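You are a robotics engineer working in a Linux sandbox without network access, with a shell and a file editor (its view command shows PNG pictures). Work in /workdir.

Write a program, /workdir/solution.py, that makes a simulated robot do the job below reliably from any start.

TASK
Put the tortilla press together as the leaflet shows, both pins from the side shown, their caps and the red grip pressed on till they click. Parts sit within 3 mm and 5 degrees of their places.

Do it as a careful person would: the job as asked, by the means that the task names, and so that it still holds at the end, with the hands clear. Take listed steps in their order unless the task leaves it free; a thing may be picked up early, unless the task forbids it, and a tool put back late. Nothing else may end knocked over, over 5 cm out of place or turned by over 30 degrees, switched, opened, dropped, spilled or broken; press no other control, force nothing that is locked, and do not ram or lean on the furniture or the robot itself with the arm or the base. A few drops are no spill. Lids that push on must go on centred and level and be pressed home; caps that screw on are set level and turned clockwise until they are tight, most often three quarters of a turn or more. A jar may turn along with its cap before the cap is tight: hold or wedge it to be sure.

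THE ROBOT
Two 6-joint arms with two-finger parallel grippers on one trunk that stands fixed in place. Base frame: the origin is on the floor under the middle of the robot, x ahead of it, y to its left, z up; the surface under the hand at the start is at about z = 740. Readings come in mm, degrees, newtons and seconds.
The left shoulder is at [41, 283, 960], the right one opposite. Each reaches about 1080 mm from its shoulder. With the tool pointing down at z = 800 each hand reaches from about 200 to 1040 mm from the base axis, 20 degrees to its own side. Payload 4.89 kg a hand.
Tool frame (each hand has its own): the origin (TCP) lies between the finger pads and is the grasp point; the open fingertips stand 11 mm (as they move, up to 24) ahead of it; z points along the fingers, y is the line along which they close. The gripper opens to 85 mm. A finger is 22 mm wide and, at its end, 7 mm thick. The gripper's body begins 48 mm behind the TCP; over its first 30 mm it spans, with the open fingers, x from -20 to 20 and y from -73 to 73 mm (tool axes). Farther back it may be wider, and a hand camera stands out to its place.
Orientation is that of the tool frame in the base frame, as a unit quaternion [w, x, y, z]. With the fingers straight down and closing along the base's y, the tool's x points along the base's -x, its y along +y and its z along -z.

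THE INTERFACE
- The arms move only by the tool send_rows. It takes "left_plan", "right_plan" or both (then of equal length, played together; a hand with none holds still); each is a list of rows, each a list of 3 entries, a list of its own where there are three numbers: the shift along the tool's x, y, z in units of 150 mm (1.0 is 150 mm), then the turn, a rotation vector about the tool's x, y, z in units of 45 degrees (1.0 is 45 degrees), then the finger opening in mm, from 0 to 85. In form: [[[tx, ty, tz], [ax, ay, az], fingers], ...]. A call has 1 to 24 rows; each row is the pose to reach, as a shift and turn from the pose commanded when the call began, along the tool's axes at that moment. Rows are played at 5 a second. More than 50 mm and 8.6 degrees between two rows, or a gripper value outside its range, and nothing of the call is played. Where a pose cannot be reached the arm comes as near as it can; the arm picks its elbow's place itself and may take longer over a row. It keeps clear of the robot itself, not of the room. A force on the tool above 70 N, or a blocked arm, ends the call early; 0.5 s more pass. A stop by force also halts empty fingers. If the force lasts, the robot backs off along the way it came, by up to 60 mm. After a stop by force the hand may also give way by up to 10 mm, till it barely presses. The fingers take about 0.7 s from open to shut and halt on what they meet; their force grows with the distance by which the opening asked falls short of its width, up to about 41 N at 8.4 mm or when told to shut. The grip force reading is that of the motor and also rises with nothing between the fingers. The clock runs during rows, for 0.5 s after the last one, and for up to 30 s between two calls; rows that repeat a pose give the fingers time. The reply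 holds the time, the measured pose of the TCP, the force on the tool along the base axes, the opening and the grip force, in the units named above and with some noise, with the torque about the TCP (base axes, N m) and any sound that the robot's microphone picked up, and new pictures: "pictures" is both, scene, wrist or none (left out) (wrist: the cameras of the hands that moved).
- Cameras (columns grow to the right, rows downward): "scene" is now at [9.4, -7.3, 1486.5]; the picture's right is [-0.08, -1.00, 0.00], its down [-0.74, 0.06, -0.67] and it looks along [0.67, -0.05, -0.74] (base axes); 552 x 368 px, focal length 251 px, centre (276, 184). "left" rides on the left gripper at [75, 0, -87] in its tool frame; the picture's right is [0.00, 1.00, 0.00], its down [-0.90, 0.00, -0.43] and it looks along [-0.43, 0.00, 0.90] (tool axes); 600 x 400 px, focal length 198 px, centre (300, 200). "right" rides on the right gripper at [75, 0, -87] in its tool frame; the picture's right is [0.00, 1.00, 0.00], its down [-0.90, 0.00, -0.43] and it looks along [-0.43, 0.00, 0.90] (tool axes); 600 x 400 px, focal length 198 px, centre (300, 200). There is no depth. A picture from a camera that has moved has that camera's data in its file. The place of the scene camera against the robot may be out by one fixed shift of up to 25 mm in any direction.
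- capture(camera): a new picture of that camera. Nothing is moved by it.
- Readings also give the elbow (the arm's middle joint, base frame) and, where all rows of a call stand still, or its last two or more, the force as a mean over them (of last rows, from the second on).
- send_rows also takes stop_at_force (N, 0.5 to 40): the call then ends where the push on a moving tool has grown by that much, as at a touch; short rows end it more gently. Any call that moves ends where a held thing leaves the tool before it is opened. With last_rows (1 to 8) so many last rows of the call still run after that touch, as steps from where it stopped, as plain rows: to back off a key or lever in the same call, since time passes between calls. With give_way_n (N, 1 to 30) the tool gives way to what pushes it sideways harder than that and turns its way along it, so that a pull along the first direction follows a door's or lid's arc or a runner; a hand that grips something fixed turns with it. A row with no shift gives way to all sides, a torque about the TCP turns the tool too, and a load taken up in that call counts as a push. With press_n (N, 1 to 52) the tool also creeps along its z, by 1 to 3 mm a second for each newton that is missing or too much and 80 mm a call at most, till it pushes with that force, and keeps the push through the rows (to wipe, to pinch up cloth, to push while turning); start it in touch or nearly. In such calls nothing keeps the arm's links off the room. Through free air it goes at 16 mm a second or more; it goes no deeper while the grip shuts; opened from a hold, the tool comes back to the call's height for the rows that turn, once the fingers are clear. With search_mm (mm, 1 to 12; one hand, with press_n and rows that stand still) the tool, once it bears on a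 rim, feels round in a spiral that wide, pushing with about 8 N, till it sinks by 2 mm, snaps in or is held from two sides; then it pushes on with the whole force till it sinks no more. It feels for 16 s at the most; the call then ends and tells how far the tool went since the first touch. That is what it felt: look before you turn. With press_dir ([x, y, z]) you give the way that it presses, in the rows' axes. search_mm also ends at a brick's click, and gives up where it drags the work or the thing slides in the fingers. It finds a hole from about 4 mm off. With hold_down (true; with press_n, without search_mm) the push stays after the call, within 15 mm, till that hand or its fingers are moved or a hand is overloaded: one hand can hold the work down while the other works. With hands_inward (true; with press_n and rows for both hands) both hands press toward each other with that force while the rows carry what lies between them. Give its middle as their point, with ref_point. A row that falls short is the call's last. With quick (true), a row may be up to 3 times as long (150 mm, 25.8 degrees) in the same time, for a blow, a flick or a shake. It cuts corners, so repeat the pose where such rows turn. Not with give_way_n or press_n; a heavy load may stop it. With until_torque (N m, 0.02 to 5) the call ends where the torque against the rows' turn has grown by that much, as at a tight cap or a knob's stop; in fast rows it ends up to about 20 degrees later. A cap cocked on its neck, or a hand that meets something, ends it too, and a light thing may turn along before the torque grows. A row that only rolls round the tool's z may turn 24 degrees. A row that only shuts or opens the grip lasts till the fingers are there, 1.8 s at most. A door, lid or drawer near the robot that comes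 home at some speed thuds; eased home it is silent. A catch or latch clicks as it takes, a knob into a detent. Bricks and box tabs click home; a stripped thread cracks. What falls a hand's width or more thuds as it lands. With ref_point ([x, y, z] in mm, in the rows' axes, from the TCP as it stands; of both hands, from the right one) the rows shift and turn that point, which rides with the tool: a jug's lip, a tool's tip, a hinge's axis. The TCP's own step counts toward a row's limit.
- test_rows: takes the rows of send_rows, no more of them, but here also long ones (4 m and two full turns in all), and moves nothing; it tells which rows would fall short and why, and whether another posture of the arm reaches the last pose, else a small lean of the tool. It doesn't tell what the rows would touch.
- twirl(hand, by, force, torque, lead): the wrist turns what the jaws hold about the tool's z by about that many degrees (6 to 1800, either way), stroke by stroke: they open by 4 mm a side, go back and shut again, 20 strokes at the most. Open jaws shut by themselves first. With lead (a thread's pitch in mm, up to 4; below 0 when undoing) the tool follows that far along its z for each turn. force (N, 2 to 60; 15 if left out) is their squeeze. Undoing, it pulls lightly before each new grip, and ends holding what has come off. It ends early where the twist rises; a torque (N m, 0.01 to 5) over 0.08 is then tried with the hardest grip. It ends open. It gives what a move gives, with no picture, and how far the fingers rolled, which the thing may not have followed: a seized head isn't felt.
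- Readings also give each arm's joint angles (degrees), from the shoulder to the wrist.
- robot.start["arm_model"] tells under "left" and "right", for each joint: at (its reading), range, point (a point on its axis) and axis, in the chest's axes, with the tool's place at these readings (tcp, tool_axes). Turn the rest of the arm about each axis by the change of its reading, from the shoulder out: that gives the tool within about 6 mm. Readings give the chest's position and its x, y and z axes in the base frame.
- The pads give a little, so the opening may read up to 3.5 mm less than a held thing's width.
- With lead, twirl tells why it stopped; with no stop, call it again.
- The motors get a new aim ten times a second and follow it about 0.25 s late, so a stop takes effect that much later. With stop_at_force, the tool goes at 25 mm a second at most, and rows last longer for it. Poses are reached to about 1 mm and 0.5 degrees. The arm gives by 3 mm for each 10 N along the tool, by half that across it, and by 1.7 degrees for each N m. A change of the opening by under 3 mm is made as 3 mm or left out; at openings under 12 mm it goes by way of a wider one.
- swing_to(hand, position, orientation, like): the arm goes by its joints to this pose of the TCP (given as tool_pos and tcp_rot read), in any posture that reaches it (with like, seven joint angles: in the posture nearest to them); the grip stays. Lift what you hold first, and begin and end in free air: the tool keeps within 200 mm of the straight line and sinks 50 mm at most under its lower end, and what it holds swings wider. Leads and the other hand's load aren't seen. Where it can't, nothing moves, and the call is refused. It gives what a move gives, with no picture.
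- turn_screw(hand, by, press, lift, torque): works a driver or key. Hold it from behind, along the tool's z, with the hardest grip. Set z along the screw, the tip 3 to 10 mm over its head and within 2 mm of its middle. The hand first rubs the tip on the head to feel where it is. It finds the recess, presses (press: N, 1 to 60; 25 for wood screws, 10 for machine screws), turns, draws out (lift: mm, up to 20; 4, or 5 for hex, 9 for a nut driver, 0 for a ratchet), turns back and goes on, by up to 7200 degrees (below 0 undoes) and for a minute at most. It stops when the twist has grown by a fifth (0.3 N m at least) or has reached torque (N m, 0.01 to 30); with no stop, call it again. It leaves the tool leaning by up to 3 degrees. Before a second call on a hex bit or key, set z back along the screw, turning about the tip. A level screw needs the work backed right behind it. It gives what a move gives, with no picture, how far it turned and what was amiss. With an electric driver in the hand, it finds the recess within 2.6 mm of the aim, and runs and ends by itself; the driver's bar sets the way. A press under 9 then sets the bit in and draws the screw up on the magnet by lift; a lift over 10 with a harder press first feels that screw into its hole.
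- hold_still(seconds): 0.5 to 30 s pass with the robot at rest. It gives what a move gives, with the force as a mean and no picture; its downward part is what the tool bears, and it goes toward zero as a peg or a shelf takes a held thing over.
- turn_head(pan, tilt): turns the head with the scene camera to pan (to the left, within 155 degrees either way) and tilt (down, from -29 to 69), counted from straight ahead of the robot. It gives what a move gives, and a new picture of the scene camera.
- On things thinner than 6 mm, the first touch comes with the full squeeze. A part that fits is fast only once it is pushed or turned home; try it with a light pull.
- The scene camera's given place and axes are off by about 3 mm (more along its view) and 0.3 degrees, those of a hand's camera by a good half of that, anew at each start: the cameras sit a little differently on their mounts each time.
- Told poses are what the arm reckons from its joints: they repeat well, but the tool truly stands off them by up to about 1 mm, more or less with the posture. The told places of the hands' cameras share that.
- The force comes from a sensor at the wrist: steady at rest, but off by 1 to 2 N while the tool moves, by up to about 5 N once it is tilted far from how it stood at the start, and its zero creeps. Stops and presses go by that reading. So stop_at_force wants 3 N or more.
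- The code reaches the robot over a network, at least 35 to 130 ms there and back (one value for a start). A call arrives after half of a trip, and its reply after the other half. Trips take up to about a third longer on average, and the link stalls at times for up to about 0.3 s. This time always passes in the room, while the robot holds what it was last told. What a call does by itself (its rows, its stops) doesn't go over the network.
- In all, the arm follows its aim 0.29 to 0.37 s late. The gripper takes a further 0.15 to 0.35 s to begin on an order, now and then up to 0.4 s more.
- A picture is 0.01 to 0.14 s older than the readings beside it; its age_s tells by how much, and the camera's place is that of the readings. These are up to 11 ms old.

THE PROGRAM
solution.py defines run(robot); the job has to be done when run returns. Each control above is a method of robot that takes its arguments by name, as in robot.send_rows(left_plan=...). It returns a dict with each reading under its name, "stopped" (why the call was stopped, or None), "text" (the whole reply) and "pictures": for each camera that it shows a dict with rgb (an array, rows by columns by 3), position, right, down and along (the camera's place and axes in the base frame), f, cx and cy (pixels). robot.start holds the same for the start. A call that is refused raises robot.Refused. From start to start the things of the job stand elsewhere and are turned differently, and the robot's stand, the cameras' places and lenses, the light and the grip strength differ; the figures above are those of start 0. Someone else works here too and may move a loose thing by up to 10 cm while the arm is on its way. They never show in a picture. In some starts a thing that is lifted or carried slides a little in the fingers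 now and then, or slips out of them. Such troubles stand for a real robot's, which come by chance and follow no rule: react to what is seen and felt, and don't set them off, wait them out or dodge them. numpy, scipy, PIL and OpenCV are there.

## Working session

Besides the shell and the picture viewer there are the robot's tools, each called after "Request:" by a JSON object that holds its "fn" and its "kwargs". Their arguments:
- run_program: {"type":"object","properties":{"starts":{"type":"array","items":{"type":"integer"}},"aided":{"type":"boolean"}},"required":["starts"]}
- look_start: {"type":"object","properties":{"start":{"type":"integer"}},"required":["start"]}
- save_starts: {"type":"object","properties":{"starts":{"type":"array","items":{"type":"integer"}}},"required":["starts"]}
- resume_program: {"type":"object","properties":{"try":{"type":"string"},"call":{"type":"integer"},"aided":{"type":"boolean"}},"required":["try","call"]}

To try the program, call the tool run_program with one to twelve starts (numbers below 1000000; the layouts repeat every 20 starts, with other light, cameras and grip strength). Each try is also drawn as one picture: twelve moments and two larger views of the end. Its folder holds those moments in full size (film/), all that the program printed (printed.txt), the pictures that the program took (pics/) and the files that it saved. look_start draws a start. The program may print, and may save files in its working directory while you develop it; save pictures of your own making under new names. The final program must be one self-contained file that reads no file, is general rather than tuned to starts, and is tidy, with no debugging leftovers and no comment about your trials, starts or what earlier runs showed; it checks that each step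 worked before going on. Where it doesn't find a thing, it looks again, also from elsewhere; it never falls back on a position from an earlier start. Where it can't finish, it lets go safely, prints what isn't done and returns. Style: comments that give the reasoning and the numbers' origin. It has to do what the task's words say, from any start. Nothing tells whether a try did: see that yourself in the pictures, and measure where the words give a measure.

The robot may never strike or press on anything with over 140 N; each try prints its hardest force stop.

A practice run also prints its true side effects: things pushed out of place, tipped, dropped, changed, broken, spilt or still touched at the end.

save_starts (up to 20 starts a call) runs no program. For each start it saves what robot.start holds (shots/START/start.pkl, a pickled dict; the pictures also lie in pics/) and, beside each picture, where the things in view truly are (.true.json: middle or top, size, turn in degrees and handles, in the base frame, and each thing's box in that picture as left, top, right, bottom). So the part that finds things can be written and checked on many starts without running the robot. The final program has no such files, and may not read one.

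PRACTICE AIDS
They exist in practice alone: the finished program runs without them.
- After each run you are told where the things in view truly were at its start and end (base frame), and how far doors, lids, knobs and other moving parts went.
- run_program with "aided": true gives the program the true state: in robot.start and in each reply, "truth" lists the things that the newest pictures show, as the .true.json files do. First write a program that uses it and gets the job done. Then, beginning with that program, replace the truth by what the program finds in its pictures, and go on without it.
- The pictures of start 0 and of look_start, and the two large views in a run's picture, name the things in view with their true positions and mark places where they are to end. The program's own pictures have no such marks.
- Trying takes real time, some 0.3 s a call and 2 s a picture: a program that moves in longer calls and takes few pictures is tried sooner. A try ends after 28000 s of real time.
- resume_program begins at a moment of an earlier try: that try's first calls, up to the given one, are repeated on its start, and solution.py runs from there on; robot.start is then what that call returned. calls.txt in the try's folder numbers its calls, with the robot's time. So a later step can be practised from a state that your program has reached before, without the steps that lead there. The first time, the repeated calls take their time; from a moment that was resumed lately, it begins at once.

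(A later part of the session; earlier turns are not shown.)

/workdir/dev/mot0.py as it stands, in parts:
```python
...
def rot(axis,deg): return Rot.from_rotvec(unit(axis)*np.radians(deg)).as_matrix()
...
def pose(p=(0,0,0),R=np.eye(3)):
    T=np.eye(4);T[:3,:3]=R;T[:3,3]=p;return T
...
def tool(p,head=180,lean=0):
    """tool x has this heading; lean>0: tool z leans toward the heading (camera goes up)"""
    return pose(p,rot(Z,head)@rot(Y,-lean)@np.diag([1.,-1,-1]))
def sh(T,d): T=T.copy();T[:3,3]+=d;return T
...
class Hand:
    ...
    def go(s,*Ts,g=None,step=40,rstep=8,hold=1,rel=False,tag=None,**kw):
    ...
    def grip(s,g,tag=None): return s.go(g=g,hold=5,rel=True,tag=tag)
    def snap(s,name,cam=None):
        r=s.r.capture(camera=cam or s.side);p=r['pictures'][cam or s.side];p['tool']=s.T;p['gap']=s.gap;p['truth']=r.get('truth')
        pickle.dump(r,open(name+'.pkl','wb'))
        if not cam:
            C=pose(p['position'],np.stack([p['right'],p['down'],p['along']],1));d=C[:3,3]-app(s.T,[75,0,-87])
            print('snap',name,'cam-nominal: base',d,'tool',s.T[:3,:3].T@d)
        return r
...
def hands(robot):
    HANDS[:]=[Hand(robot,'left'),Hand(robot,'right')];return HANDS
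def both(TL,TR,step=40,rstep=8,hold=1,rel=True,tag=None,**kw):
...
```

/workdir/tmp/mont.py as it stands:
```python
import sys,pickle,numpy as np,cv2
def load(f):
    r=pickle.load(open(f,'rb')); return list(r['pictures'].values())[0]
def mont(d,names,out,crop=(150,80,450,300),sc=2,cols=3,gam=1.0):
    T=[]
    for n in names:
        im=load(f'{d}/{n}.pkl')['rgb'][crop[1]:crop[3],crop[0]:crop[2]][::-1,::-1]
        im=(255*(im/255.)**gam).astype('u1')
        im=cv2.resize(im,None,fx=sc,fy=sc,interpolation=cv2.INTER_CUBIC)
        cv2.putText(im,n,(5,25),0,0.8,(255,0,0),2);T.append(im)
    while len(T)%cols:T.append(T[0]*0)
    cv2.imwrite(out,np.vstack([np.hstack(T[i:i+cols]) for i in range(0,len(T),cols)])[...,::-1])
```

View /workdir/tmp/a.png

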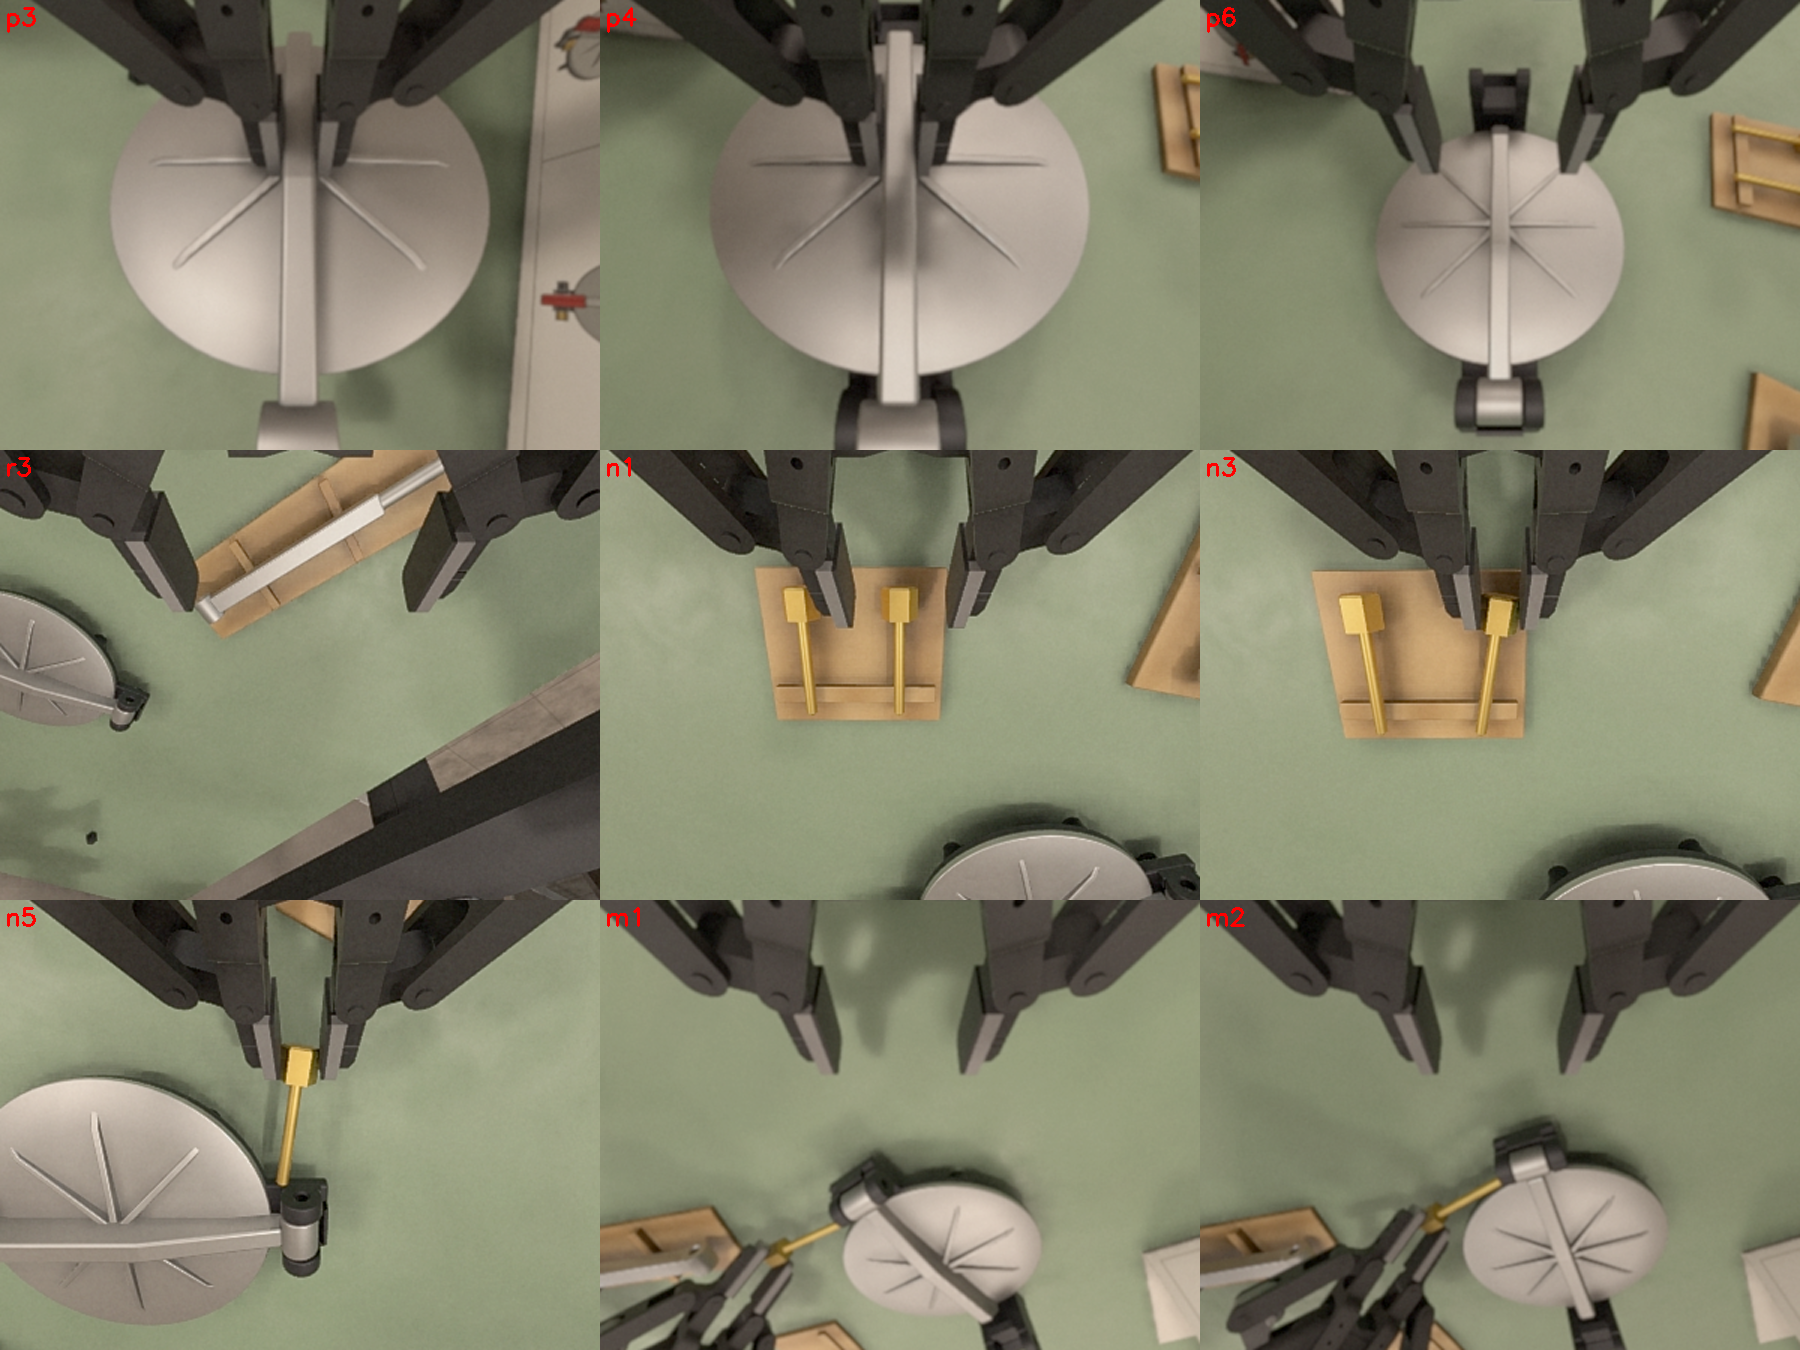

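```bash
cd /workdir; grep -n "" runs/006_start0/calls.txt | sed -n 26,36p | tr '\n' ';'; cat dev/mot0.py > solution.py; cat >> solution.py <<'EOF'
def run(robot):
    L,R=hands(robot)
    B=pose([722.3,-45.1,740],rot(Z,-82.58))
    P=pose([719.0,227.6,740],rot(Z,17.03))
    g=tool([0,0,31],270,0)
    k=dict(rel=True)
    L.go(sh(P@g,[0,0,40]),g=30,tag='above',**k)
    print(L.last['text']);print(list(L.last))
    for i in range(3): L.go(hold=2,tag='still',**k)
    print(L.last['text']);print(list(L.last))
    for i in range(6): L.go(sh(L.cmd,[.3,0,0]),hold=2,tag='x+.3',**k)
    for i in range(6): L.go(sh(L.cmd,[-.3,0,-.3]),hold=2,tag='xz-.3',**k)
    for i in range(4): L.go(sh(L.cmd,[0,10,0]),sh(L.cmd,[0,0,0]),step=2,hold=2,tag='y out back',**k)
    for i in range(4): L.go(sh(L.cmd,[0,10,0]),sh(L.cmd,[0,0,0]),step=10,hold=6,tag='y out back fast',**k)
    L.go(P@g,step=5,tag='at',**k)
    L.grip(0,'grip')
    L.go(sh(L.cmd,[0,0,70]),step=10,hold=3,tag='lift',**k)
    G=B@pose([0,0,23])@g
    L.go(sh(G,[0,0,45]),step=25,hold=2,tag='over',**k)
    L.go(sh(G,[0,0,-1]),step=4,hold=2,tag='down',**k)
    L.grip(50,'open');L.go(sh(L.cmd,[0,0,80]),tag='up',**k)
    L.go(tool([600,130,830],-90,65),**k)
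    # pin
    N=pose([785.2,-275.4,755],rot(Z,-98.9))
    g=tool([8.5,0,0],180,0)@pose([0,0,-18])
    R.go(sh(N@g,[0,0,60]),g=32,tag='above',**k);R.snap('n0')
    R.go(N@g,step=5,tag='at',**k);R.snap('n2')
    R.grip(0,'grip');R.snap('n3')
    R.go(sh(R.cmd,[0,0,60]),step=10,hold=3,tag='lift',**k);R.snap('n4')
    G=B@pose([22+55+8,-99,33])@g
    R.go(sh(G,[0,0,40]),tag='over',**k);R.go(G,step=5,tag='fine',**k);R.snap('n5');L.snap('m0')
    for i in range(13):
        R.go(sh(R.cmd,-B[:3,0]*(4 if i<10 else 7.7)),step=2,hold=2,tag='in',**k);
        if np.linalg.norm(R.F)>5:break
    R.snap('n6');L.snap('m2')
EOF
```

```text
26:26 31.5 s capture;27:27 33.0 s send_rows;28:28 33.0 s capture;29:29 34.5 s send_rows;30:30 34.6 s capture;31:31 34.7 s capture;32:32 37.7 s send_rows;33:33 39.0 s send_rows;34:34 39.1 s capture;35:35 42.4 s send_rows;36:36 42.5 s capture;
```

Request:
{"fn": "run_program", "kwargs": {"starts": [0], "aided": true}}

```text
start 0: the program ran to its end; ended at 104 s after 59 calls; force stops 0; side effects: tp base is still touched; tp pin0 is still touched; picture: runs/007_start0/film.png
truly, at the start (base frame, mm): press base middle [723.0, -45.0, 774.0], turned -83.0 degrees; press plate middle [723.0, 215.0, 753.0], turned 17.0 degrees; press lever middle [581.0, -316.0, 762.0], turned -19.0 degrees; hinge pin middle [788.0, -256.0, 755.0], turned -99.0 degrees; hinge pin middle [838.0, -263.0, 755.0], turned -99.0 degrees; lever grip middle [785.0, -377.0, 752.0], turned 147.0 degrees; pin cap middle [548.0, 320.0, 748.0], turned 114.0 degrees; pin cap middle [773.0, 411.0, 748.0], turned 65.0 degrees; narrow drying board middle [578.0, -323.0, 747.0], turned -109.0 degrees; pin rest middle [813.0, -259.0, 746.0], turned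 -99.0 degrees; instruction leaflet middle [961.0, 312.0, 873.0], turned -95.0 degrees
truly, at the end (base frame, mm): press base middle [723.0, -45.0, 774.0], turned -83.0 degrees; press plate middle [710.0, -46.0, 776.0], turned -83.0 degrees; press lever middle [581.0, -316.0, 762.0], turned -19.0 degrees; hinge pin middle [624.0, -62.0, 773.0], turned 35.0 degrees; hinge pin middle [838.0, -263.0, 755.0], turned -96.0 degrees; lever grip middle [785.0, -377.0, 752.0], turned 147.0 degrees; narrow drying board middle [578.0, -323.0, 747.0], turned -109.0 degrees; pin rest middle [813.0, -259.0, 746.0], turned -99.0 degrees; instruction leaflet middle [961.0, 312.0, 873.0], turned -95.0 degrees
0.   -0.1 ] [-0.17 -0.15 -0.14] F [-0.1 -0.3 -1. ] M [ 0.04 -0.02 -0.01] gap 18.3 41.0 None []
snap n4 cam-nominal: base [ 0.7  -0.99  1.7 ] tool [-0.87  0.85 -1.69]
over right p [ 636.2 -150.3  831.4] err [-0.   0.3  0.4] [-0.16 -0.01 -0.12] F [ 0.4 -0.5 -0.5] M [ 0.06  0.05 -0.01] gap 18.3 40.9 None []
fine right p [ 636.9 -150.9  791.2] err [ 0.7 -0.3  0.2] [-0.16 -0.01 -0.12] F [ 0.2 -0.1 -0.8] M [0.01 0.03 0.  ] gap 18.3 40.9 None []
snap n5 cam-nominal: base [ 0.99 -0.44  1.51] tool [-0.56  0.93 -1.51]
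snap m0 cam-nominal: base [-0.28  0.15 -0.84] tool [-0.83  0.28  0.22]
in right p [ 636.1 -146.5  790.7] err [ 0.41  0.14 -0.3 ] [-0.16 -0.01 -0.12] F [-0.1  0.  -0.8] M [ 0.   -0.02 -0.01] gap 18.3 40.5 None []
in right p [ 635.8 -142.7  791.4] err [ 0.63 -0.03  0.4 ] [-0.16 -0.01 -0.12] F [-0.5 -1.4 -0.8] M [ 0.2  -0.07  0.  ] gap 18.3 40.8 None []
in right p [ 634.8 -138.9  790.8] err [ 0.15 -0.2  -0.2 ] [-0.16 -0.01 -0.12] F [-1.1  0.  -0.5] M [ 0.02 -0.01  0.06] gap 18.3 40.5 None []
in right p [ 634.2 -135.1  791. ] err [ 0.06 -0.36  0.  ] [ 0.    0.   -0.12] F [-2.  -1.1  0.1] M [0.05 0.07 0.13] gap 18.3 41.0 None []
in right p [ 633.9 -131.3  790.6] err [ 0.28 -0.53 -0.4 ] [0.   0.   0.04] F [-2.3 -1.5  0.3] M [0.08 0.04 0.14] gap 18.3 41.0 None []
in right p [ 633.3 -127.3  790.9] err [ 0.2 -0.5 -0.1] [0.   0.   0.04] F [-2.1 -2.2  0. ] M [0.16 0.07 0.12] gap 18.3 40.4 None []
in right p [ 632.9 -122.9  791. ] err [ 0.31 -0.06  0.  ] [0.   0.   0.04] F [-2.2 -2.1  0.7] M [0.14 0.02 0.1 ] gap 18.3 41.1 None []
in right p [ 632.1 -119.5  790.8] err [ 0.03 -0.63 -0.2 ] [0.   0.   0.04] F [-3.1 -2.3  0.2] M [ 0.15 -0.03  0.12] gap 18.3 40.6 None []
in right p [ 631.7 -115.2  791.2] err [ 0.15 -0.3   0.2 ] [0.   0.   0.04] F [-2.1 -2.4 -0.7] M [0.18 0.12 0.09] gap 18.3 40.4 None []
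in right p [ 631.3 -110.9  791. ] err [0.26 0.04 0.  ] [0.   0.   0.13] F [-2.6 -1.  -0.6] M [ 0.12 -0.05  0.06] gap 18.3 40.6 None []
in right p [ 630.1 -103.7  791. ] err [ 0.06 -0.4   0.  ] [0.   0.   0.13] F [-2.5 -1.7  0. ] M [ 0.1  -0.05  0.05] gap 18.3 40.4 None []
in right p [629.2 -95.6 791.2] err [0.15 0.07 0.2 ] [0.   0.   0.13] F [-2.5 -1.9 -0.4] M [0.08 0.07 0.04] gap 18.3 41.5 None []
in right p [628.7 -90.5 791.2] err [ 0.65 -2.47  0.2 ] [ 0.1  -0.24  0.13] F [-3.3 -8.2 -0.4] M [0.   0.06 0.08] gap 18.3 40.7 None []
snap n6 cam-nominal: base [ 0.72 -0.57  1.51] tool [-0.66  0.64 -1.51]
snap m2 cam-nominal: base [-0.28  0.25 -0.74] tool [-0.78  0.28  0.09]
```

```bash
cd /workdir; grep -v '^snap' runs/007_start0/printed.txt | grep -v '^right_\|^chest\|^head' | sed -n '1,1p;11,62p' | cut -c1-420 | sed 's/ None \[\]//'; cd tmp; python3 -c "
from mont import *
mont('../runs/007_start0',['n2','n4','n5','m0','n6','m2'],'a.png',crop=(150,60,450,320),sc=2,cols=3,gam=0.7)
"
```

```text
above left p [718.5 228.  810.6] err [-0.5  0.4 -0.4] [ 0.    0.   -0.06] F [0.  0.3 0.6] M [-0.04 -0.01  0.01] gap 30.0 0.0
left joints allow a turn about the tool's z of: [280.0, -60.0]
['stopped', 'text', 'clock', 'left_tool_pos', 'left_tcp_rot', 'left_ft_force', 'left_torque', 'left_finger_gap', 'left_grip_force', 'left_joint angles', 'left_elbow', 'right_tool_pos', 'right_tcp_rot', 'right_ft_force', 'right_torque', 'right_finger_gap', 'right_grip_force', 'right_joint angles', 'right_elbow', "left joints allow a turn about the tool's z of", 'chest position', 'chest axes', 'head pan, tilt', 'truth'
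still left p [718.7 227.8 810.9] err [-0.3  0.2 -0.1] [0.16 0.02 0.04] F [-0.1  0.4  0.5] M [-0.08 -0.02  0.01] gap 30.0 0.1
still left p [718.7 227.8 810.9] err [-0.3  0.2 -0.1] [0.16 0.02 0.04] F [0.1 0.1 0.9] M [-0.04  0.    0.01] gap 30.0 0.0
still left p [718.7 227.8 810.9] err [-0.3  0.2 -0.1] [0.16 0.02 0.04] F [-0.2  0.7  0.4] M [-0.11 -0.03  0.01] gap 30.0 0.1
clock: 7.5
left_tool_pos: [718.7, 227.8, 810.9]
left_tcp_rot: [-0.001, 0.804, -0.595, 0.001]
left_ft_force: [-0.2, 0.7, 0.4]
left_mean force: [-0.26, 0.31, 0.57]
left_torque: [-0.11, -0.03, 0.01]
left_finger_gap: 30.0
left_grip_force: 0.1
left_joint angles: [5.0, 38.3, 0.0, 89.6, 128.0, 90.0, 112.0]
left_elbow: [322.0, 390.0, 1294.1]
left joints allow a turn about the tool's z of: [280.0, -60.0]
['stopped', 'text', 'clock', 'left_tool_pos', 'left_tcp_rot', 'left_ft_force', 'left_mean force', 'left_torque', 'left_finger_gap', 'left_grip_force', 'left_joint angles', 'left_elbow', 'right_tool_pos', 'right_tcp_rot', 'right_ft_force', 'right_mean force', 'right_torque', 'right_finger_gap', 'right_grip_force', 'right_joint angles', 'right_elbow', "left joints allow a turn about the tool's z of", 'chest position', 
x+.3 left p [718.7 227.8 810.9] err [-0.6  0.2 -0.1] [0.16 0.02 0.04] F [-0.6  0.2  1.1] M [-0.05 -0.09  0.01] gap 30.0 0.1
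x+.3 left p [719.8 227.7 810.8] err [ 0.2  0.1 -0.2] [0.16 0.02 0.04] F [-0.7  0.2 -0.1] M [-0.03 -0.09  0.  ] gap 30.0 0.1
x+.3 left p [719.8 227.7 810.8] err [-0.1  0.1 -0.2] [0.16 0.02 0.04] F [-0.7  0.2  0.2] M [-0.04 -0.08  0.01] gap 30.0 0.0
x+.3 left p [719.8 227.7 810.8] err [-0.4  0.1 -0.2] [0.16 0.02 0.04] F [-0.7  0.4  0.1] M [-0.07 -0.08 -0.01] gap 30.0 0.1
x+.3 left p [720.8 227.6 810.9] err [ 0.3  0.  -0.1] [0.16 0.02 0.04] F [-0.7  0.1  0.2] M [-0.02 -0.1   0.02] gap 30.0 0.0
x+.3 left p [720.8 227.6 810.9] err [ 0.   0.  -0.1] [0.16 0.02 0.04] F [-0.3  0.1  0.1] M [-0.03 -0.02  0.01] gap 30.0 0.1
xz-.3 left p [720.8 227.6 810.9] err [0.3 0.  0.2] [0.16 0.02 0.04] F [-0.7  0.2  0.4] M [-0.03 -0.11  0.02] gap 30.0 0.1
xz-.3 left p [720.8 227.6 810.9] err [0.6 0.  0.5] [0.16 0.02 0.04] F [-1.   0.   0.3] M [ 0.   -0.14  0.01] gap 30.0 0.1
xz-.3 left p [719.7 227.7 810. ] err [-0.2  0.1 -0.1] [0.16 0.02 0.04] F [-0.2  0.   0.2] M [-0.02 -0.01  0.01] gap 30.0 0.2
xz-.3 left p [719.7 227.7 810. ] err [0.1 0.1 0.2] [0.16 0.02 0.04] F [-0.4 -0.1  0.3] M [ 0.01 -0.03  0.02] gap 30.0 0.1
xz-.3 left p [719.7 227.7 810. ] err [0.4 0.1 0.5] [0.16 0.02 0.04] F [0.  0.3 0.4] M [-0.05  0.03  0.01] gap 30.0 0.0
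xz-.3 left p [718.8 227.8 808.7] err [-0.2  0.2 -0.5] [0.16 0.02 0.04] F [-0.1  0.5  0.1] M [-0.06  0.    0.01] gap 30.0 0.1
y out back left p [718.8 227.6 808.7] err [-0.2  0.  -0.5] [0.16 0.02 0.04] F [-0.1  0.1  0.1] M [-0.03  0.02 -0.02] gap 30.0 0.1
y out back left p [718.6 227.6 808.9] err [-0.4  0.  -0.3] [0.16 0.02 0.04] F [-0.2  0.2  0.4] M [-0.02  0.    0.  ] gap 30.0 0.0
y out back left p [718.6 228.  808.8] err [-0.4  0.4 -0.4] [0.16 0.02 0.04] F [0.3 0.2 0.3] M [-0.03  0.07  0.  ] gap 30.0 0.0
y out back left p [718.6 228.  808.8] err [-0.4  0.4 -0.4] [0.16 0.02 0.04] F [-0.2  0.1  0.7] M [-0.04  0.01 -0.01] gap 30.0 0.0
y out back fast left p [718.6 227.8 808.7] err [-0.4  0.2 -0.5] [0.16 0.02 0.04] F [-0.1  0.1  1.1] M [-0.02 -0.01 -0.01] gap 30.0 0.1
y out back fast left p [718.7 227.4 808.7] err [-0.3 -0.2 -0.5] [0.16 0.02 0.04] F [ 0.3 -0.1  0.2] M [ 0.01  0.07 -0.02] gap 30.0 0.1
y out back fast left p [718.8 227.4 808.7] err [-0.2 -0.2 -0.5] [0.16 0.02 0.04] F [-0.3  0.3 -0.1] M [-0.05 -0.05  0.  ] gap 30.0 0.0
y out back fast left p [718.8 227.5 808.6] err [-0.2 -0.1 -0.6] [0.16 0.02 0.04] F [0.  0.  0.6] M [ 0.03  0.   -0.01] gap 30.0 0.0
at left p [719.2 227.7 771.3] err [0.2 0.1 0.3] [0.16 0.02 0.04] F [ 0.  -0.1  0.5] M [0.01 0.01 0.01] gap 30.0 0.0
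grip left p [719.1 227.7 771.4] err [0.1 0.1 0.4] [-0.02  0.16  0.04] F [ 0.  -0.3  0.8] M [-0.03  0.24 -0.01] gap 12.1 40.6
lift left p [719.3 227.7 841. ] err [0.3 0.1 0. ] [0.   0.   0.04] F [-0.4  0.  -4.2] M [ 0.01 -0.03 -0.02] gap 12.1 40.9
over left p [722.  -45.1 839.4] err [-0.3 -0.   0.4] [ 0.24 -0.1  -0.15] F [-0.8 -0.1 -4.3] M [-0.01 -0.11 -0.02] gap 12.1 40.1
down left p [722.5 -45.4 794.4] err [ 0.2 -0.3  1.4] [ 0.23  0.01 -0.15] F [-0.9 -0.2 -0.3] M [ 0.1  -0.13  0.01] gap 12.1 40.4
open left p [722.5 -45.2 793.2] err [ 0.2 -0.1  0.2] [ 0.23  0.01 -0.15] F [-0.5  0.   0.5] M [ 0.   -0.04 -0.02] gap 50.3 0.1
up left p [722.3 -45.2 873.8] err [ 0.  -0.1  0.8] [ 0.23  0.01 -0.15] F [-0.3 -0.1  0.7] M [ 0.01 -0.04 -0.03] gap 50.3 0.1
above right p [ 784.4 -284.1  833.1] err [ 0.52 -0.3   0.1 ] [-0.17 -0.15 -0.14] F [-0.5  0.4 -0.3] M [-0.05 -0.09 -0.01] gap 31.6 0.1
at right p [ 784.8 -283.8  772.9] err [ 0.92 -0.   -0.1 ] [-0.17 -0.15 -0.14] F [-0.2  0.6  0.1] M [-0.08 -0.03  0.01] gap 31.6 0.0
grip right p [ 784.8 -283.8  773. ] err [ 0.92 -0.    0.  ] [-0.17 -0.15 -0.14] F [-0.1  0.6  0.2] M [-0.06 -0.04  0.  ] gap 18.3 41.0
lift right p [ 784.  -283.8  832.9] err [ 0.12 -0.   -0.1 ] [-0.17 -0.15 -0.14] F [-0.1 -0.3 -1. ] M [ 0.04 -0.02 -0.01] gap 18.3 41.0
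over right p [ 636.2 -150.3  831.4] err [-0.   0.3  0.4] [-0.16 -0.01 -0.12] F [ 0.4 -0.5 -0.5] M [ 0.06  0.05 -0.01] gap 18.3 40.9
fine right p [ 636.9 -150.9  791.2] err [ 0.7 -0.3  0.2] [-0.16 -0.01 -0.12] F [ 0.2 -0.1 -0.8] M [0.01 0.03 0.  ] gap 18.3 40.9
in right p [ 636.1 -146.5  790.7] err [ 0.41  0.14 -0.3 ] [-0.16 -0.01 -0.12] F [-0.1  0.  -0.8] M [ 0.   -0.02 -0.01] gap 18.3 40.5
in right p [ 635.8 -142.7  791.4] err [ 0.63 -0.03  0.4 ] [-0.16 -0.01 -0.12] F [-0.5 -1.4 -0.8] M [ 0.2  -0.07  0.  ] gap 18.3 40.8
```

View /workdir/tmp/a.png

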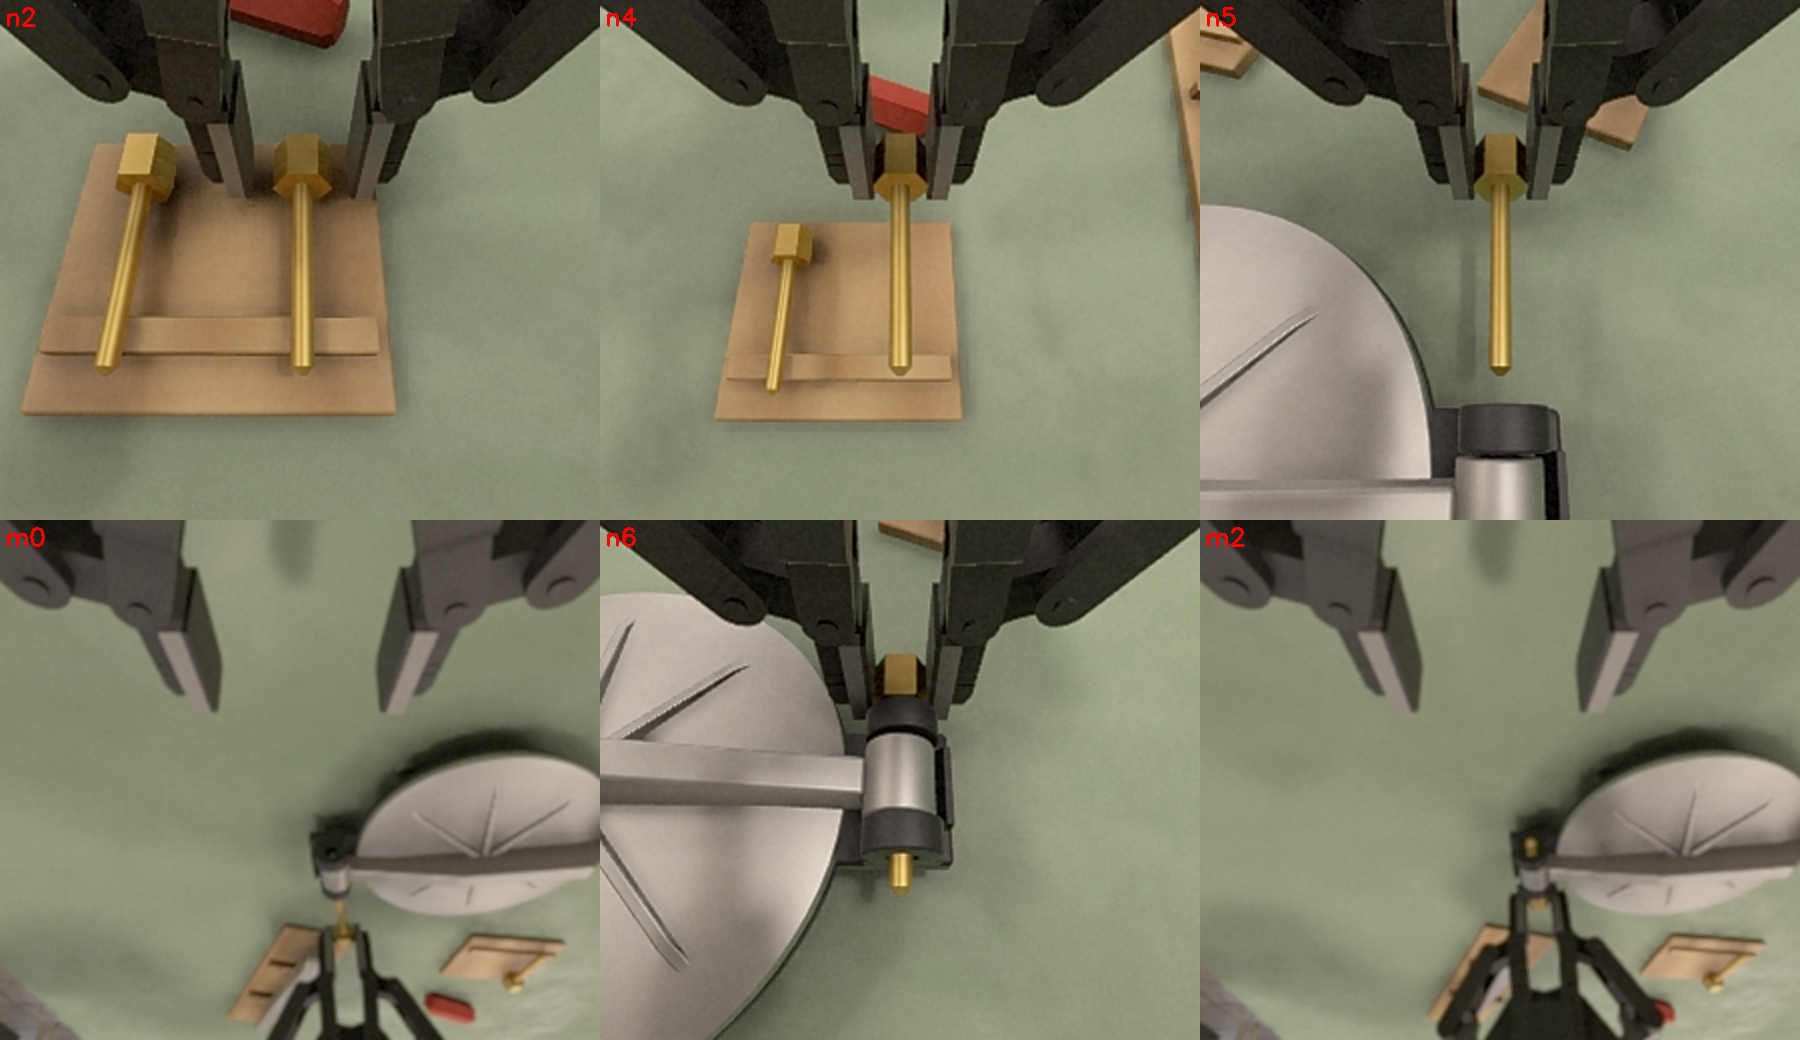

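```bash
cd /workdir; tail -4 runs/007_start0/calls.txt; cat dev/mot0.py > solution.py; cat >> solution.py <<'EOF'
def run(robot):
    L,R=hands(robot)
    k=dict(rel=True)
    B=pose([722.3,-45.1,740],rot(Z,-82.58));ex=B[:3,0]
    R.go(sh(R.cmd,ex*2.5),g=0,hold=2,**k)
    R.grip(26,'open');R.go(sh(R.cmd,[0,0,50]),**k)
    back=lambda x,y,z,l=50:B@tool([x,y,z],180,l)@pose([-11,0,-24])
    R.go(back(60,-99,70),g=0,tag='lean',**k);R.go(back(50,-99,33),step=10,**k);R.snap('r0')
    for x in (43,41,40,39,38):R.go(back(x,-99,33),step=2,tag='back%d'%x,**k)
    R.snap('r1')
    C=pose([548,320,748],rot(Z,114));g=tool([4,0,0],0,0)@pose([0,0,-17.5])
    L.go(sh(C@g,[0,0,150]),g=34,**k);L.go(sh(C@g,[0,0,30]),tag='above',**k);L.snap('c0')
    L.go(C@g,step=5,tag='at',**k);L.snap('c1');L.grip(0,'grip');L.go(sh(L.cmd,[0,0,80]),tag='lift',**k);L.snap('c2')
    G=B@pose([-33-8.5-6,-99,33],rot(Z,180))@g
    L.go(sh(G,[-0,20,50]),tag='over',**k);L.go(sh(G,-ex*5),step=10,**k);L.go(G,step=2,tag='pre',**k);L.snap('c3');R.snap('r2');R.snap('s2','scene')
    for i in range(40):
        f=-L.F@ex
        r=both(sh(L.cmd,ex*1),sh(R.cmd,-ex*(1 if f>4 else 0)),step=1,hold=2,tag='push%d'%i)
        if 'click' in r['text'] or r['stopped'] or f>50:break
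    L.snap('c4');R.snap('r3')
EOF
```

```text
56 102.2 s send_rows
57 104.1 s send_rows
58 104.2 s capture
59 104.3 s capture
```

Request:
{"fn": "resume_program", "kwargs": {"try": "007_start0", "call": 57, "aided": true}}

```text
start 0: the program ran to its end; ended at 180 s after 60 calls; force stops 0; side effects: tp base is still touched; tp pin0 is still touched; tp cap0 is still touched; picture: runs/008_start0/film.png
truly, at the start (base frame, mm): press base middle [723.0, -45.0, 774.0], turned -83.0 degrees; press plate middle [723.0, 215.0, 753.0], turned 17.0 degrees; press lever middle [581.0, -316.0, 762.0], turned -19.0 degrees; hinge pin middle [788.0, -256.0, 755.0], turned -99.0 degrees; hinge pin middle [838.0, -263.0, 755.0], turned -99.0 degrees; lever grip middle [785.0, -377.0, 752.0], turned 147.0 degrees; pin cap middle [548.0, 320.0, 748.0], turned 114.0 degrees; pin cap middle [773.0, 411.0, 748.0], turned 65.0 degrees; narrow drying board middle [578.0, -323.0, 747.0], turned -109.0 degrees; pin rest middle [813.0, -259.0, 746.0], turned -99.0 degrees; instruction leaflet middle [961.0, 312.0, 873.0], turned -95.0 degrees
truly, at the end (base frame, mm): press base middle [723.0, -43.0, 774.0], turned -84.0 degrees; press plate middle [709.0, -44.0, 776.0], turned -84.0 degrees; press lever middle [581.0, -316.0, 762.0], turned -19.0 degrees; hinge pin middle [624.0, -56.0, 773.0], turned 6.0 degrees; pin cap middle [620.0, -14.0, 781.0], turned -137.0 degrees; narrow drying board middle [578.0, -323.0, 747.0], turned -109.0 degrees; pin rest middle [813.0, -259.0, 746.0], turned -99.0 degrees
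M [-0.52 -0.07  0.17] gap 0.0 | None []
push22 left p [619.2 -14.7 789.9] err [-1.25 14.92 -0.6 ] F [-10.2  45.9   8.6] M [ 0.67  0.13 -0.1 ] gap 16.0 | right p [ 633.5 -119.9  781.9] err [  3.37 -15.95   1.9 ] F [  4.3 -49.4   3.3] M [-0.62 -0.07  0.15] gap 0.0 | None []
push23 left p [619.4 -16.2 790.3] err [-1.18 14.42 -0.2 ] F [-10.6  46.7   8.5] M [ 0.74  0.13 -0.11] gap 16.0 | right p [ 633.5 -119.7  781.9] err [  3.5  -16.74   1.9 ] F [  3.6 -52.2   4.2] M [-0.56 -0.09  0.14] gap 0.0 | None []
push24 left p [619.7 -17.8 790.7] err [-1.01 13.81  0.2 ] F [-10.1  45.4   7.8] M [ 0.79  0.21 -0.11] gap 16.0 | right p [ 633.5 -119.5  781.8] err [  3.63 -17.53   1.8 ] F [  3.  -54.7   4.6] M [-0.65 -0.11  0.14] gap 0.0 | None []
push25 left p [619.7 -17.8 790.8] err [-1.14 14.8   0.3 ] F [-10.6  45.2   8. ] M [ 0.82  0.11 -0.12] gap 16.0 | right p [ 633.5 -119.4  781.7] err [  3.76 -18.42   1.7 ] F [  3.4 -54.6   4.2] M [-0.65 -0.08  0.17] gap 0.0 | None []
push26 left p [620.  -19.9 791. ] err [-0.97 13.69  0.5 ] F [-9.4 43.6  8.8] M [ 0.78  0.14 -0.09] gap 16.0 | right p [ 633.5 -119.4  781.6] err [  3.89 -19.41   1.6 ] F [  2.1 -57.9   4.4] M [-0.64 -0.13  0.15] gap 0.0 | None []
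push27 left p [620.2 -21.4 791.4] err [-0.89 13.18  0.9 ] F [-9.3 44.   9. ] M [ 0.77  0.11 -0.09] gap 16.0 | right p [ 633.6 -119.3  781.6] err [  4.12 -20.31   1.6 ] F [  2.1 -60.4   4.7] M [-0.66 -0.06  0.22] gap 0.0 | None []
push28 left p [620.6 -21.8 791.8] err [-0.62 13.77  1.3 ] F [-8.5 43.1  9.4] M [ 0.57  0.06 -0.41] gap 16.0 | right p [ 632.8 -115.9  781.4] err [  3.45 -17.9    1.4 ] F [  3.3 -54.3   5.1] M [-0.64 -0.06  0.22] gap 0.0 | None []
push29 left p [620.7 -21.9 791.8] err [-0.65 14.67  1.3 ] F [-10.4  48.5  11.2] M [ 0.54  0.14 -0.44] gap 16.0 | right p [ 632.8 -115.9  781.5] err [  3.58 -18.89   1.5 ] F [  3.  -57.8   5.5] M [-0.69 -0.06  0.22] gap 0.0 | None []
push30 left p [620.7 -21.9 791.8] err [-0.78 15.66  1.3 ] F [-10.7  51.2  12.2] M [ 0.6   0.16 -0.48] gap 16.0 | right p [ 632.8 -115.9  781.5] err [  3.7  -19.88   1.5 ] F [  2.8 -60.3   5. ] M [-0.71 -0.04  0.25] gap 0.0 | None []
push31 left p [620.7 -21.9 791.8] err [-0.91 16.65  1.3 ] F [-9.9 54.2 11.9] M [ 0.59  0.15 -0.49] gap 16.0 | right p [ 632.8 -115.8  781.5] err [  3.83 -20.77   1.5 ] F [  1.6 -62.9   5.4] M [-0.76 -0.06  0.25] gap 0.0 | None []
snap c4 cam-nominal: base [-0.57 -0.07 -0.72] tool [-0.03 -0.57  0.72]
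snap r3 cam-nominal: base [ 0.93 -1.25  1.76] tool [ 0.43  0.77 -2.19]
```

```bash
cd /workdir; grep -v '^snap' runs/008_start0/printed.txt | head -36 | sed 's/ None \[\]//; s/left p \[[^]]*\]//; s/right p \[[^]]*\]//; s/M \[[^]]*\]//g' | tr -s ' '; cd tmp; python3 -c "
from mont import *
mont('../runs/008_start0',['r1','c1','c3','r2','c4','r3'],'a.png',crop=(200,120,400,300),sc=3,cols=3,gam=0.6)
"
```

```text
open err [0.58 2.38 0.1 ] [-0.18 0.31 0.08] F [-0.4 -0.6 -0.2] gap 26.9 0.0
lean err [-0.06 2.33 -0.3 ] [-0.07 0.39 -0.23] F [-0.4 1.6 2.8] gap 0.0 33.1
back43 err [ 0.03 2.47 -0.2 ] [-0.14 0.31 -0.26] F [-0.4 0.5 2.8] gap 0.0 32.6
back41 err [ 0.59 2.48 -0.2 ] [-0.14 0.31 -0.26] F [-0.8 0.4 3.2] gap 0.0 33.0
back40 err [ 0.72 2.19 -0.2 ] [ 0.01 0.32 -0.19] F [-0.1 -0.4 3. ] gap 0.0 30.9
back39 err [0.55 1.3 0.1 ] [-0.14 0.31 -0.26] F [ 1.7 -2.3 2.4] gap 0.0 30.9
back38 err [0.68 0.51 0.3 ] [-0.1 0.21 -0.15] F [ 2.5 -4.8 2.6] gap 0.0 31.1
above err [-0.07 -0.25 -0.1 ] [ 0.06 0.1 -0.24] F [ 0. -0.1 0.6] gap 34.3 0.1
at err [-0.57 0.05 -0.7 ] [ 0.06 0.1 -0.24] F [-0.4 0.1 0.9] gap 34.3 0.0
grip err [-0.47 -0.05 -0.6 ] [ 0.06 0.1 -0.24] F [0. 0. 1.2] gap 18.3 40.9
lift err [-0.87 -0.15 0.1 ] [ 0.06 0.1 -0.24] F [0.5 0.1 0. ] gap 18.3 40.9
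over err [-0.28 0.42 -0.7 ] [-0.15 -0.17 -0.12] F [-0.3 -0.3 0.3] gap 16.0 41.0
pre err [ 0.22 -0.28 -0.3 ] [-0.07 -0.25 -0.28] F [-0.6 0. -0.4] gap 16.0 41.1
push0 err [ 0.09 -0.19 -0.2 ] F [-0.3 -0.2 -0.3] gap 16.0 | err [0.58 0.51 0.6 ] F [ 1.2 -4.2 2.6] gap 0.0 |
push1 err [-0.04 0.8 -0.2 ] F [-0.1 -0.1 -0.2] gap 16.0 | err [0.58 0.51 0.6 ] F [ 1.6 -4.1 2.4] gap 0.0 |
push2 err [-0.27 0.59 -0.2 ] F [0.3 0. 0.4] gap 16.0 | err [0.58 0.51 0.6 ] F [ 1.4 -4.4 2.6] gap 0.0 |
push3 err [-0.49 0.68 -0.3 ] F [0. 0.4 0.8] gap 16.0 | err [0.58 0.51 0.6 ] F [ 1.3 -4.4 2.3] gap 0.0 |
push4 err [ 0.38 1.07 -0.3 ] F [-0.7 2.5 1. ] gap 16.0 | err [0.58 0.51 0.6 ] F [ 1.4 -4.3 2.6] gap 0.0 |
push5 err [ 0.15 1.77 -0.3 ] F [-0.4 6.4 1.4] gap 16.0 | err [0.68 0.41 0.7 ] F [ 1.6 -4.8 2.5] gap 0.0 |
push6 err [ 0.12 2.96 -0.3 ] F [-0.6 6.6 1.1] gap 16.0 | err [ 0.91 -0.38 0.4 ] F [ 1.6 -7.5 2.8] gap 0.0 |
push7 err [-0.11 3.75 -0.3 ] F [-0.6 9.2 1.4] gap 16.0 | err [ 1.13 -1.47 0.4 ] F [ 2. -7.5 2.6] gap 0.0 |
push8 err [-0.04 4.64 -0.4 ] F [-2.7 13. 1.9] gap 16.0 | err [ 1.36 -2.37 0.5 ] F [ 0.8 -10.9 3.7] gap 0.0 |
push9 err [-0.17 5.53 -0.5 ] F [-3.5 15.9 3.1] gap 16.0 | err [ 1.59 -3.36 0.6 ] F [ 0.5 -14.1 3.9] gap 0.0 |
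push10 err [-0.2 6.32 -0.4 ] F [-3.9 19.2 2.8] gap 16.0 | err [ 1.82 -4.45 0.8 ] F [ 2.5 -16.7 2.6] gap 0.0 |
push11 err [-0.33 7.12 -0.5 ] F [-4.5 21.9 3.3] gap 16.0 | err [ 2.05 -5.54 1.1 ] F [ 1.9 -19.5 2.7] gap 0.0 |
push12 err [-0.56 7.91 -0.4 ] F [-5.2 24.9 3.8] gap 16.0 | err [ 2.18 -6.43 0.9 ] F [ 0.7 -22.8 4.3] gap 0.0 |
push13 err [-0.69 9. -0.5 ] F [-5.5 29.1 4. ] gap 16.0 | err [ 2.31 -7.22 1.3 ] F [ 2.9 -27.8 3.4] gap 0.0 |
push14 err [-0.62 9.39 -0.5 ] F [-7. 31. 4.8] gap 16.0 | err [ 2.34 -8.52 1.3 ] F [ 2.7 -28.6 3.5] gap 0.0 |
push15 err [-0.74 10.38 -0.5 ] F [-6.6 31.4 4.6] gap 16.0 | err [ 2.57 -9.41 1.4 ] F [ 1.9 -33.6 3.6] gap 0.0 |
push16 err [-0.77 11.27 -0.5 ] F [-7.7 34.8 4.9] gap 16.0 | err [ 2.7 -10.4 1.4] F [ 1.6 -33.5 3.6] gap 0.0 |
push17 err [-0.9 12.17 -0.5 ] F [-7.5 37.8 5.6] gap 16.0 | err [ 2.83 -11.39 1.4 ] F [ 1.6 -36.4 3.5] gap 0.0 |
push18 err [-1.23 12.86 -0.4 ] F [-7.5 39.7 6.3] gap 16.0 | err [ 2.96 -12.38 1.4 ] F [ 3.8 -38.9 2.8] gap 0.0 |
push19 err [-1.26 13.05 -0.4 ] F [-7. 41.2 6.8] gap 16.0 | err [ 3.18 -13.27 1.5 ] F [ 3.4 -41.6 2.7] gap 0.0 |
push20 err [-1.29 13.54 -0.4 ] F [-9.8 42.9 7.9] gap 16.0 | err [ 3.31 -14.26 1.6 ] F [ 2.7 -44.2 2.7] gap 0.0 |
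push21 err [-1.42 14.33 -0.3 ] F [-10.7 43.7 7.7] gap 16.0 | err [ 3.44 -15.16 1.5 ] F [ 1.6 -47.1 4.5] gap 0.0 |
push22 err [-1.25 14.92 -0.6 ] F [-10.2 45.9 8.6] gap 16.0 | err [ 3.37 -15.95 1.9 ] F [ 4.3 -49.4 3.3] gap 0.0 |
```

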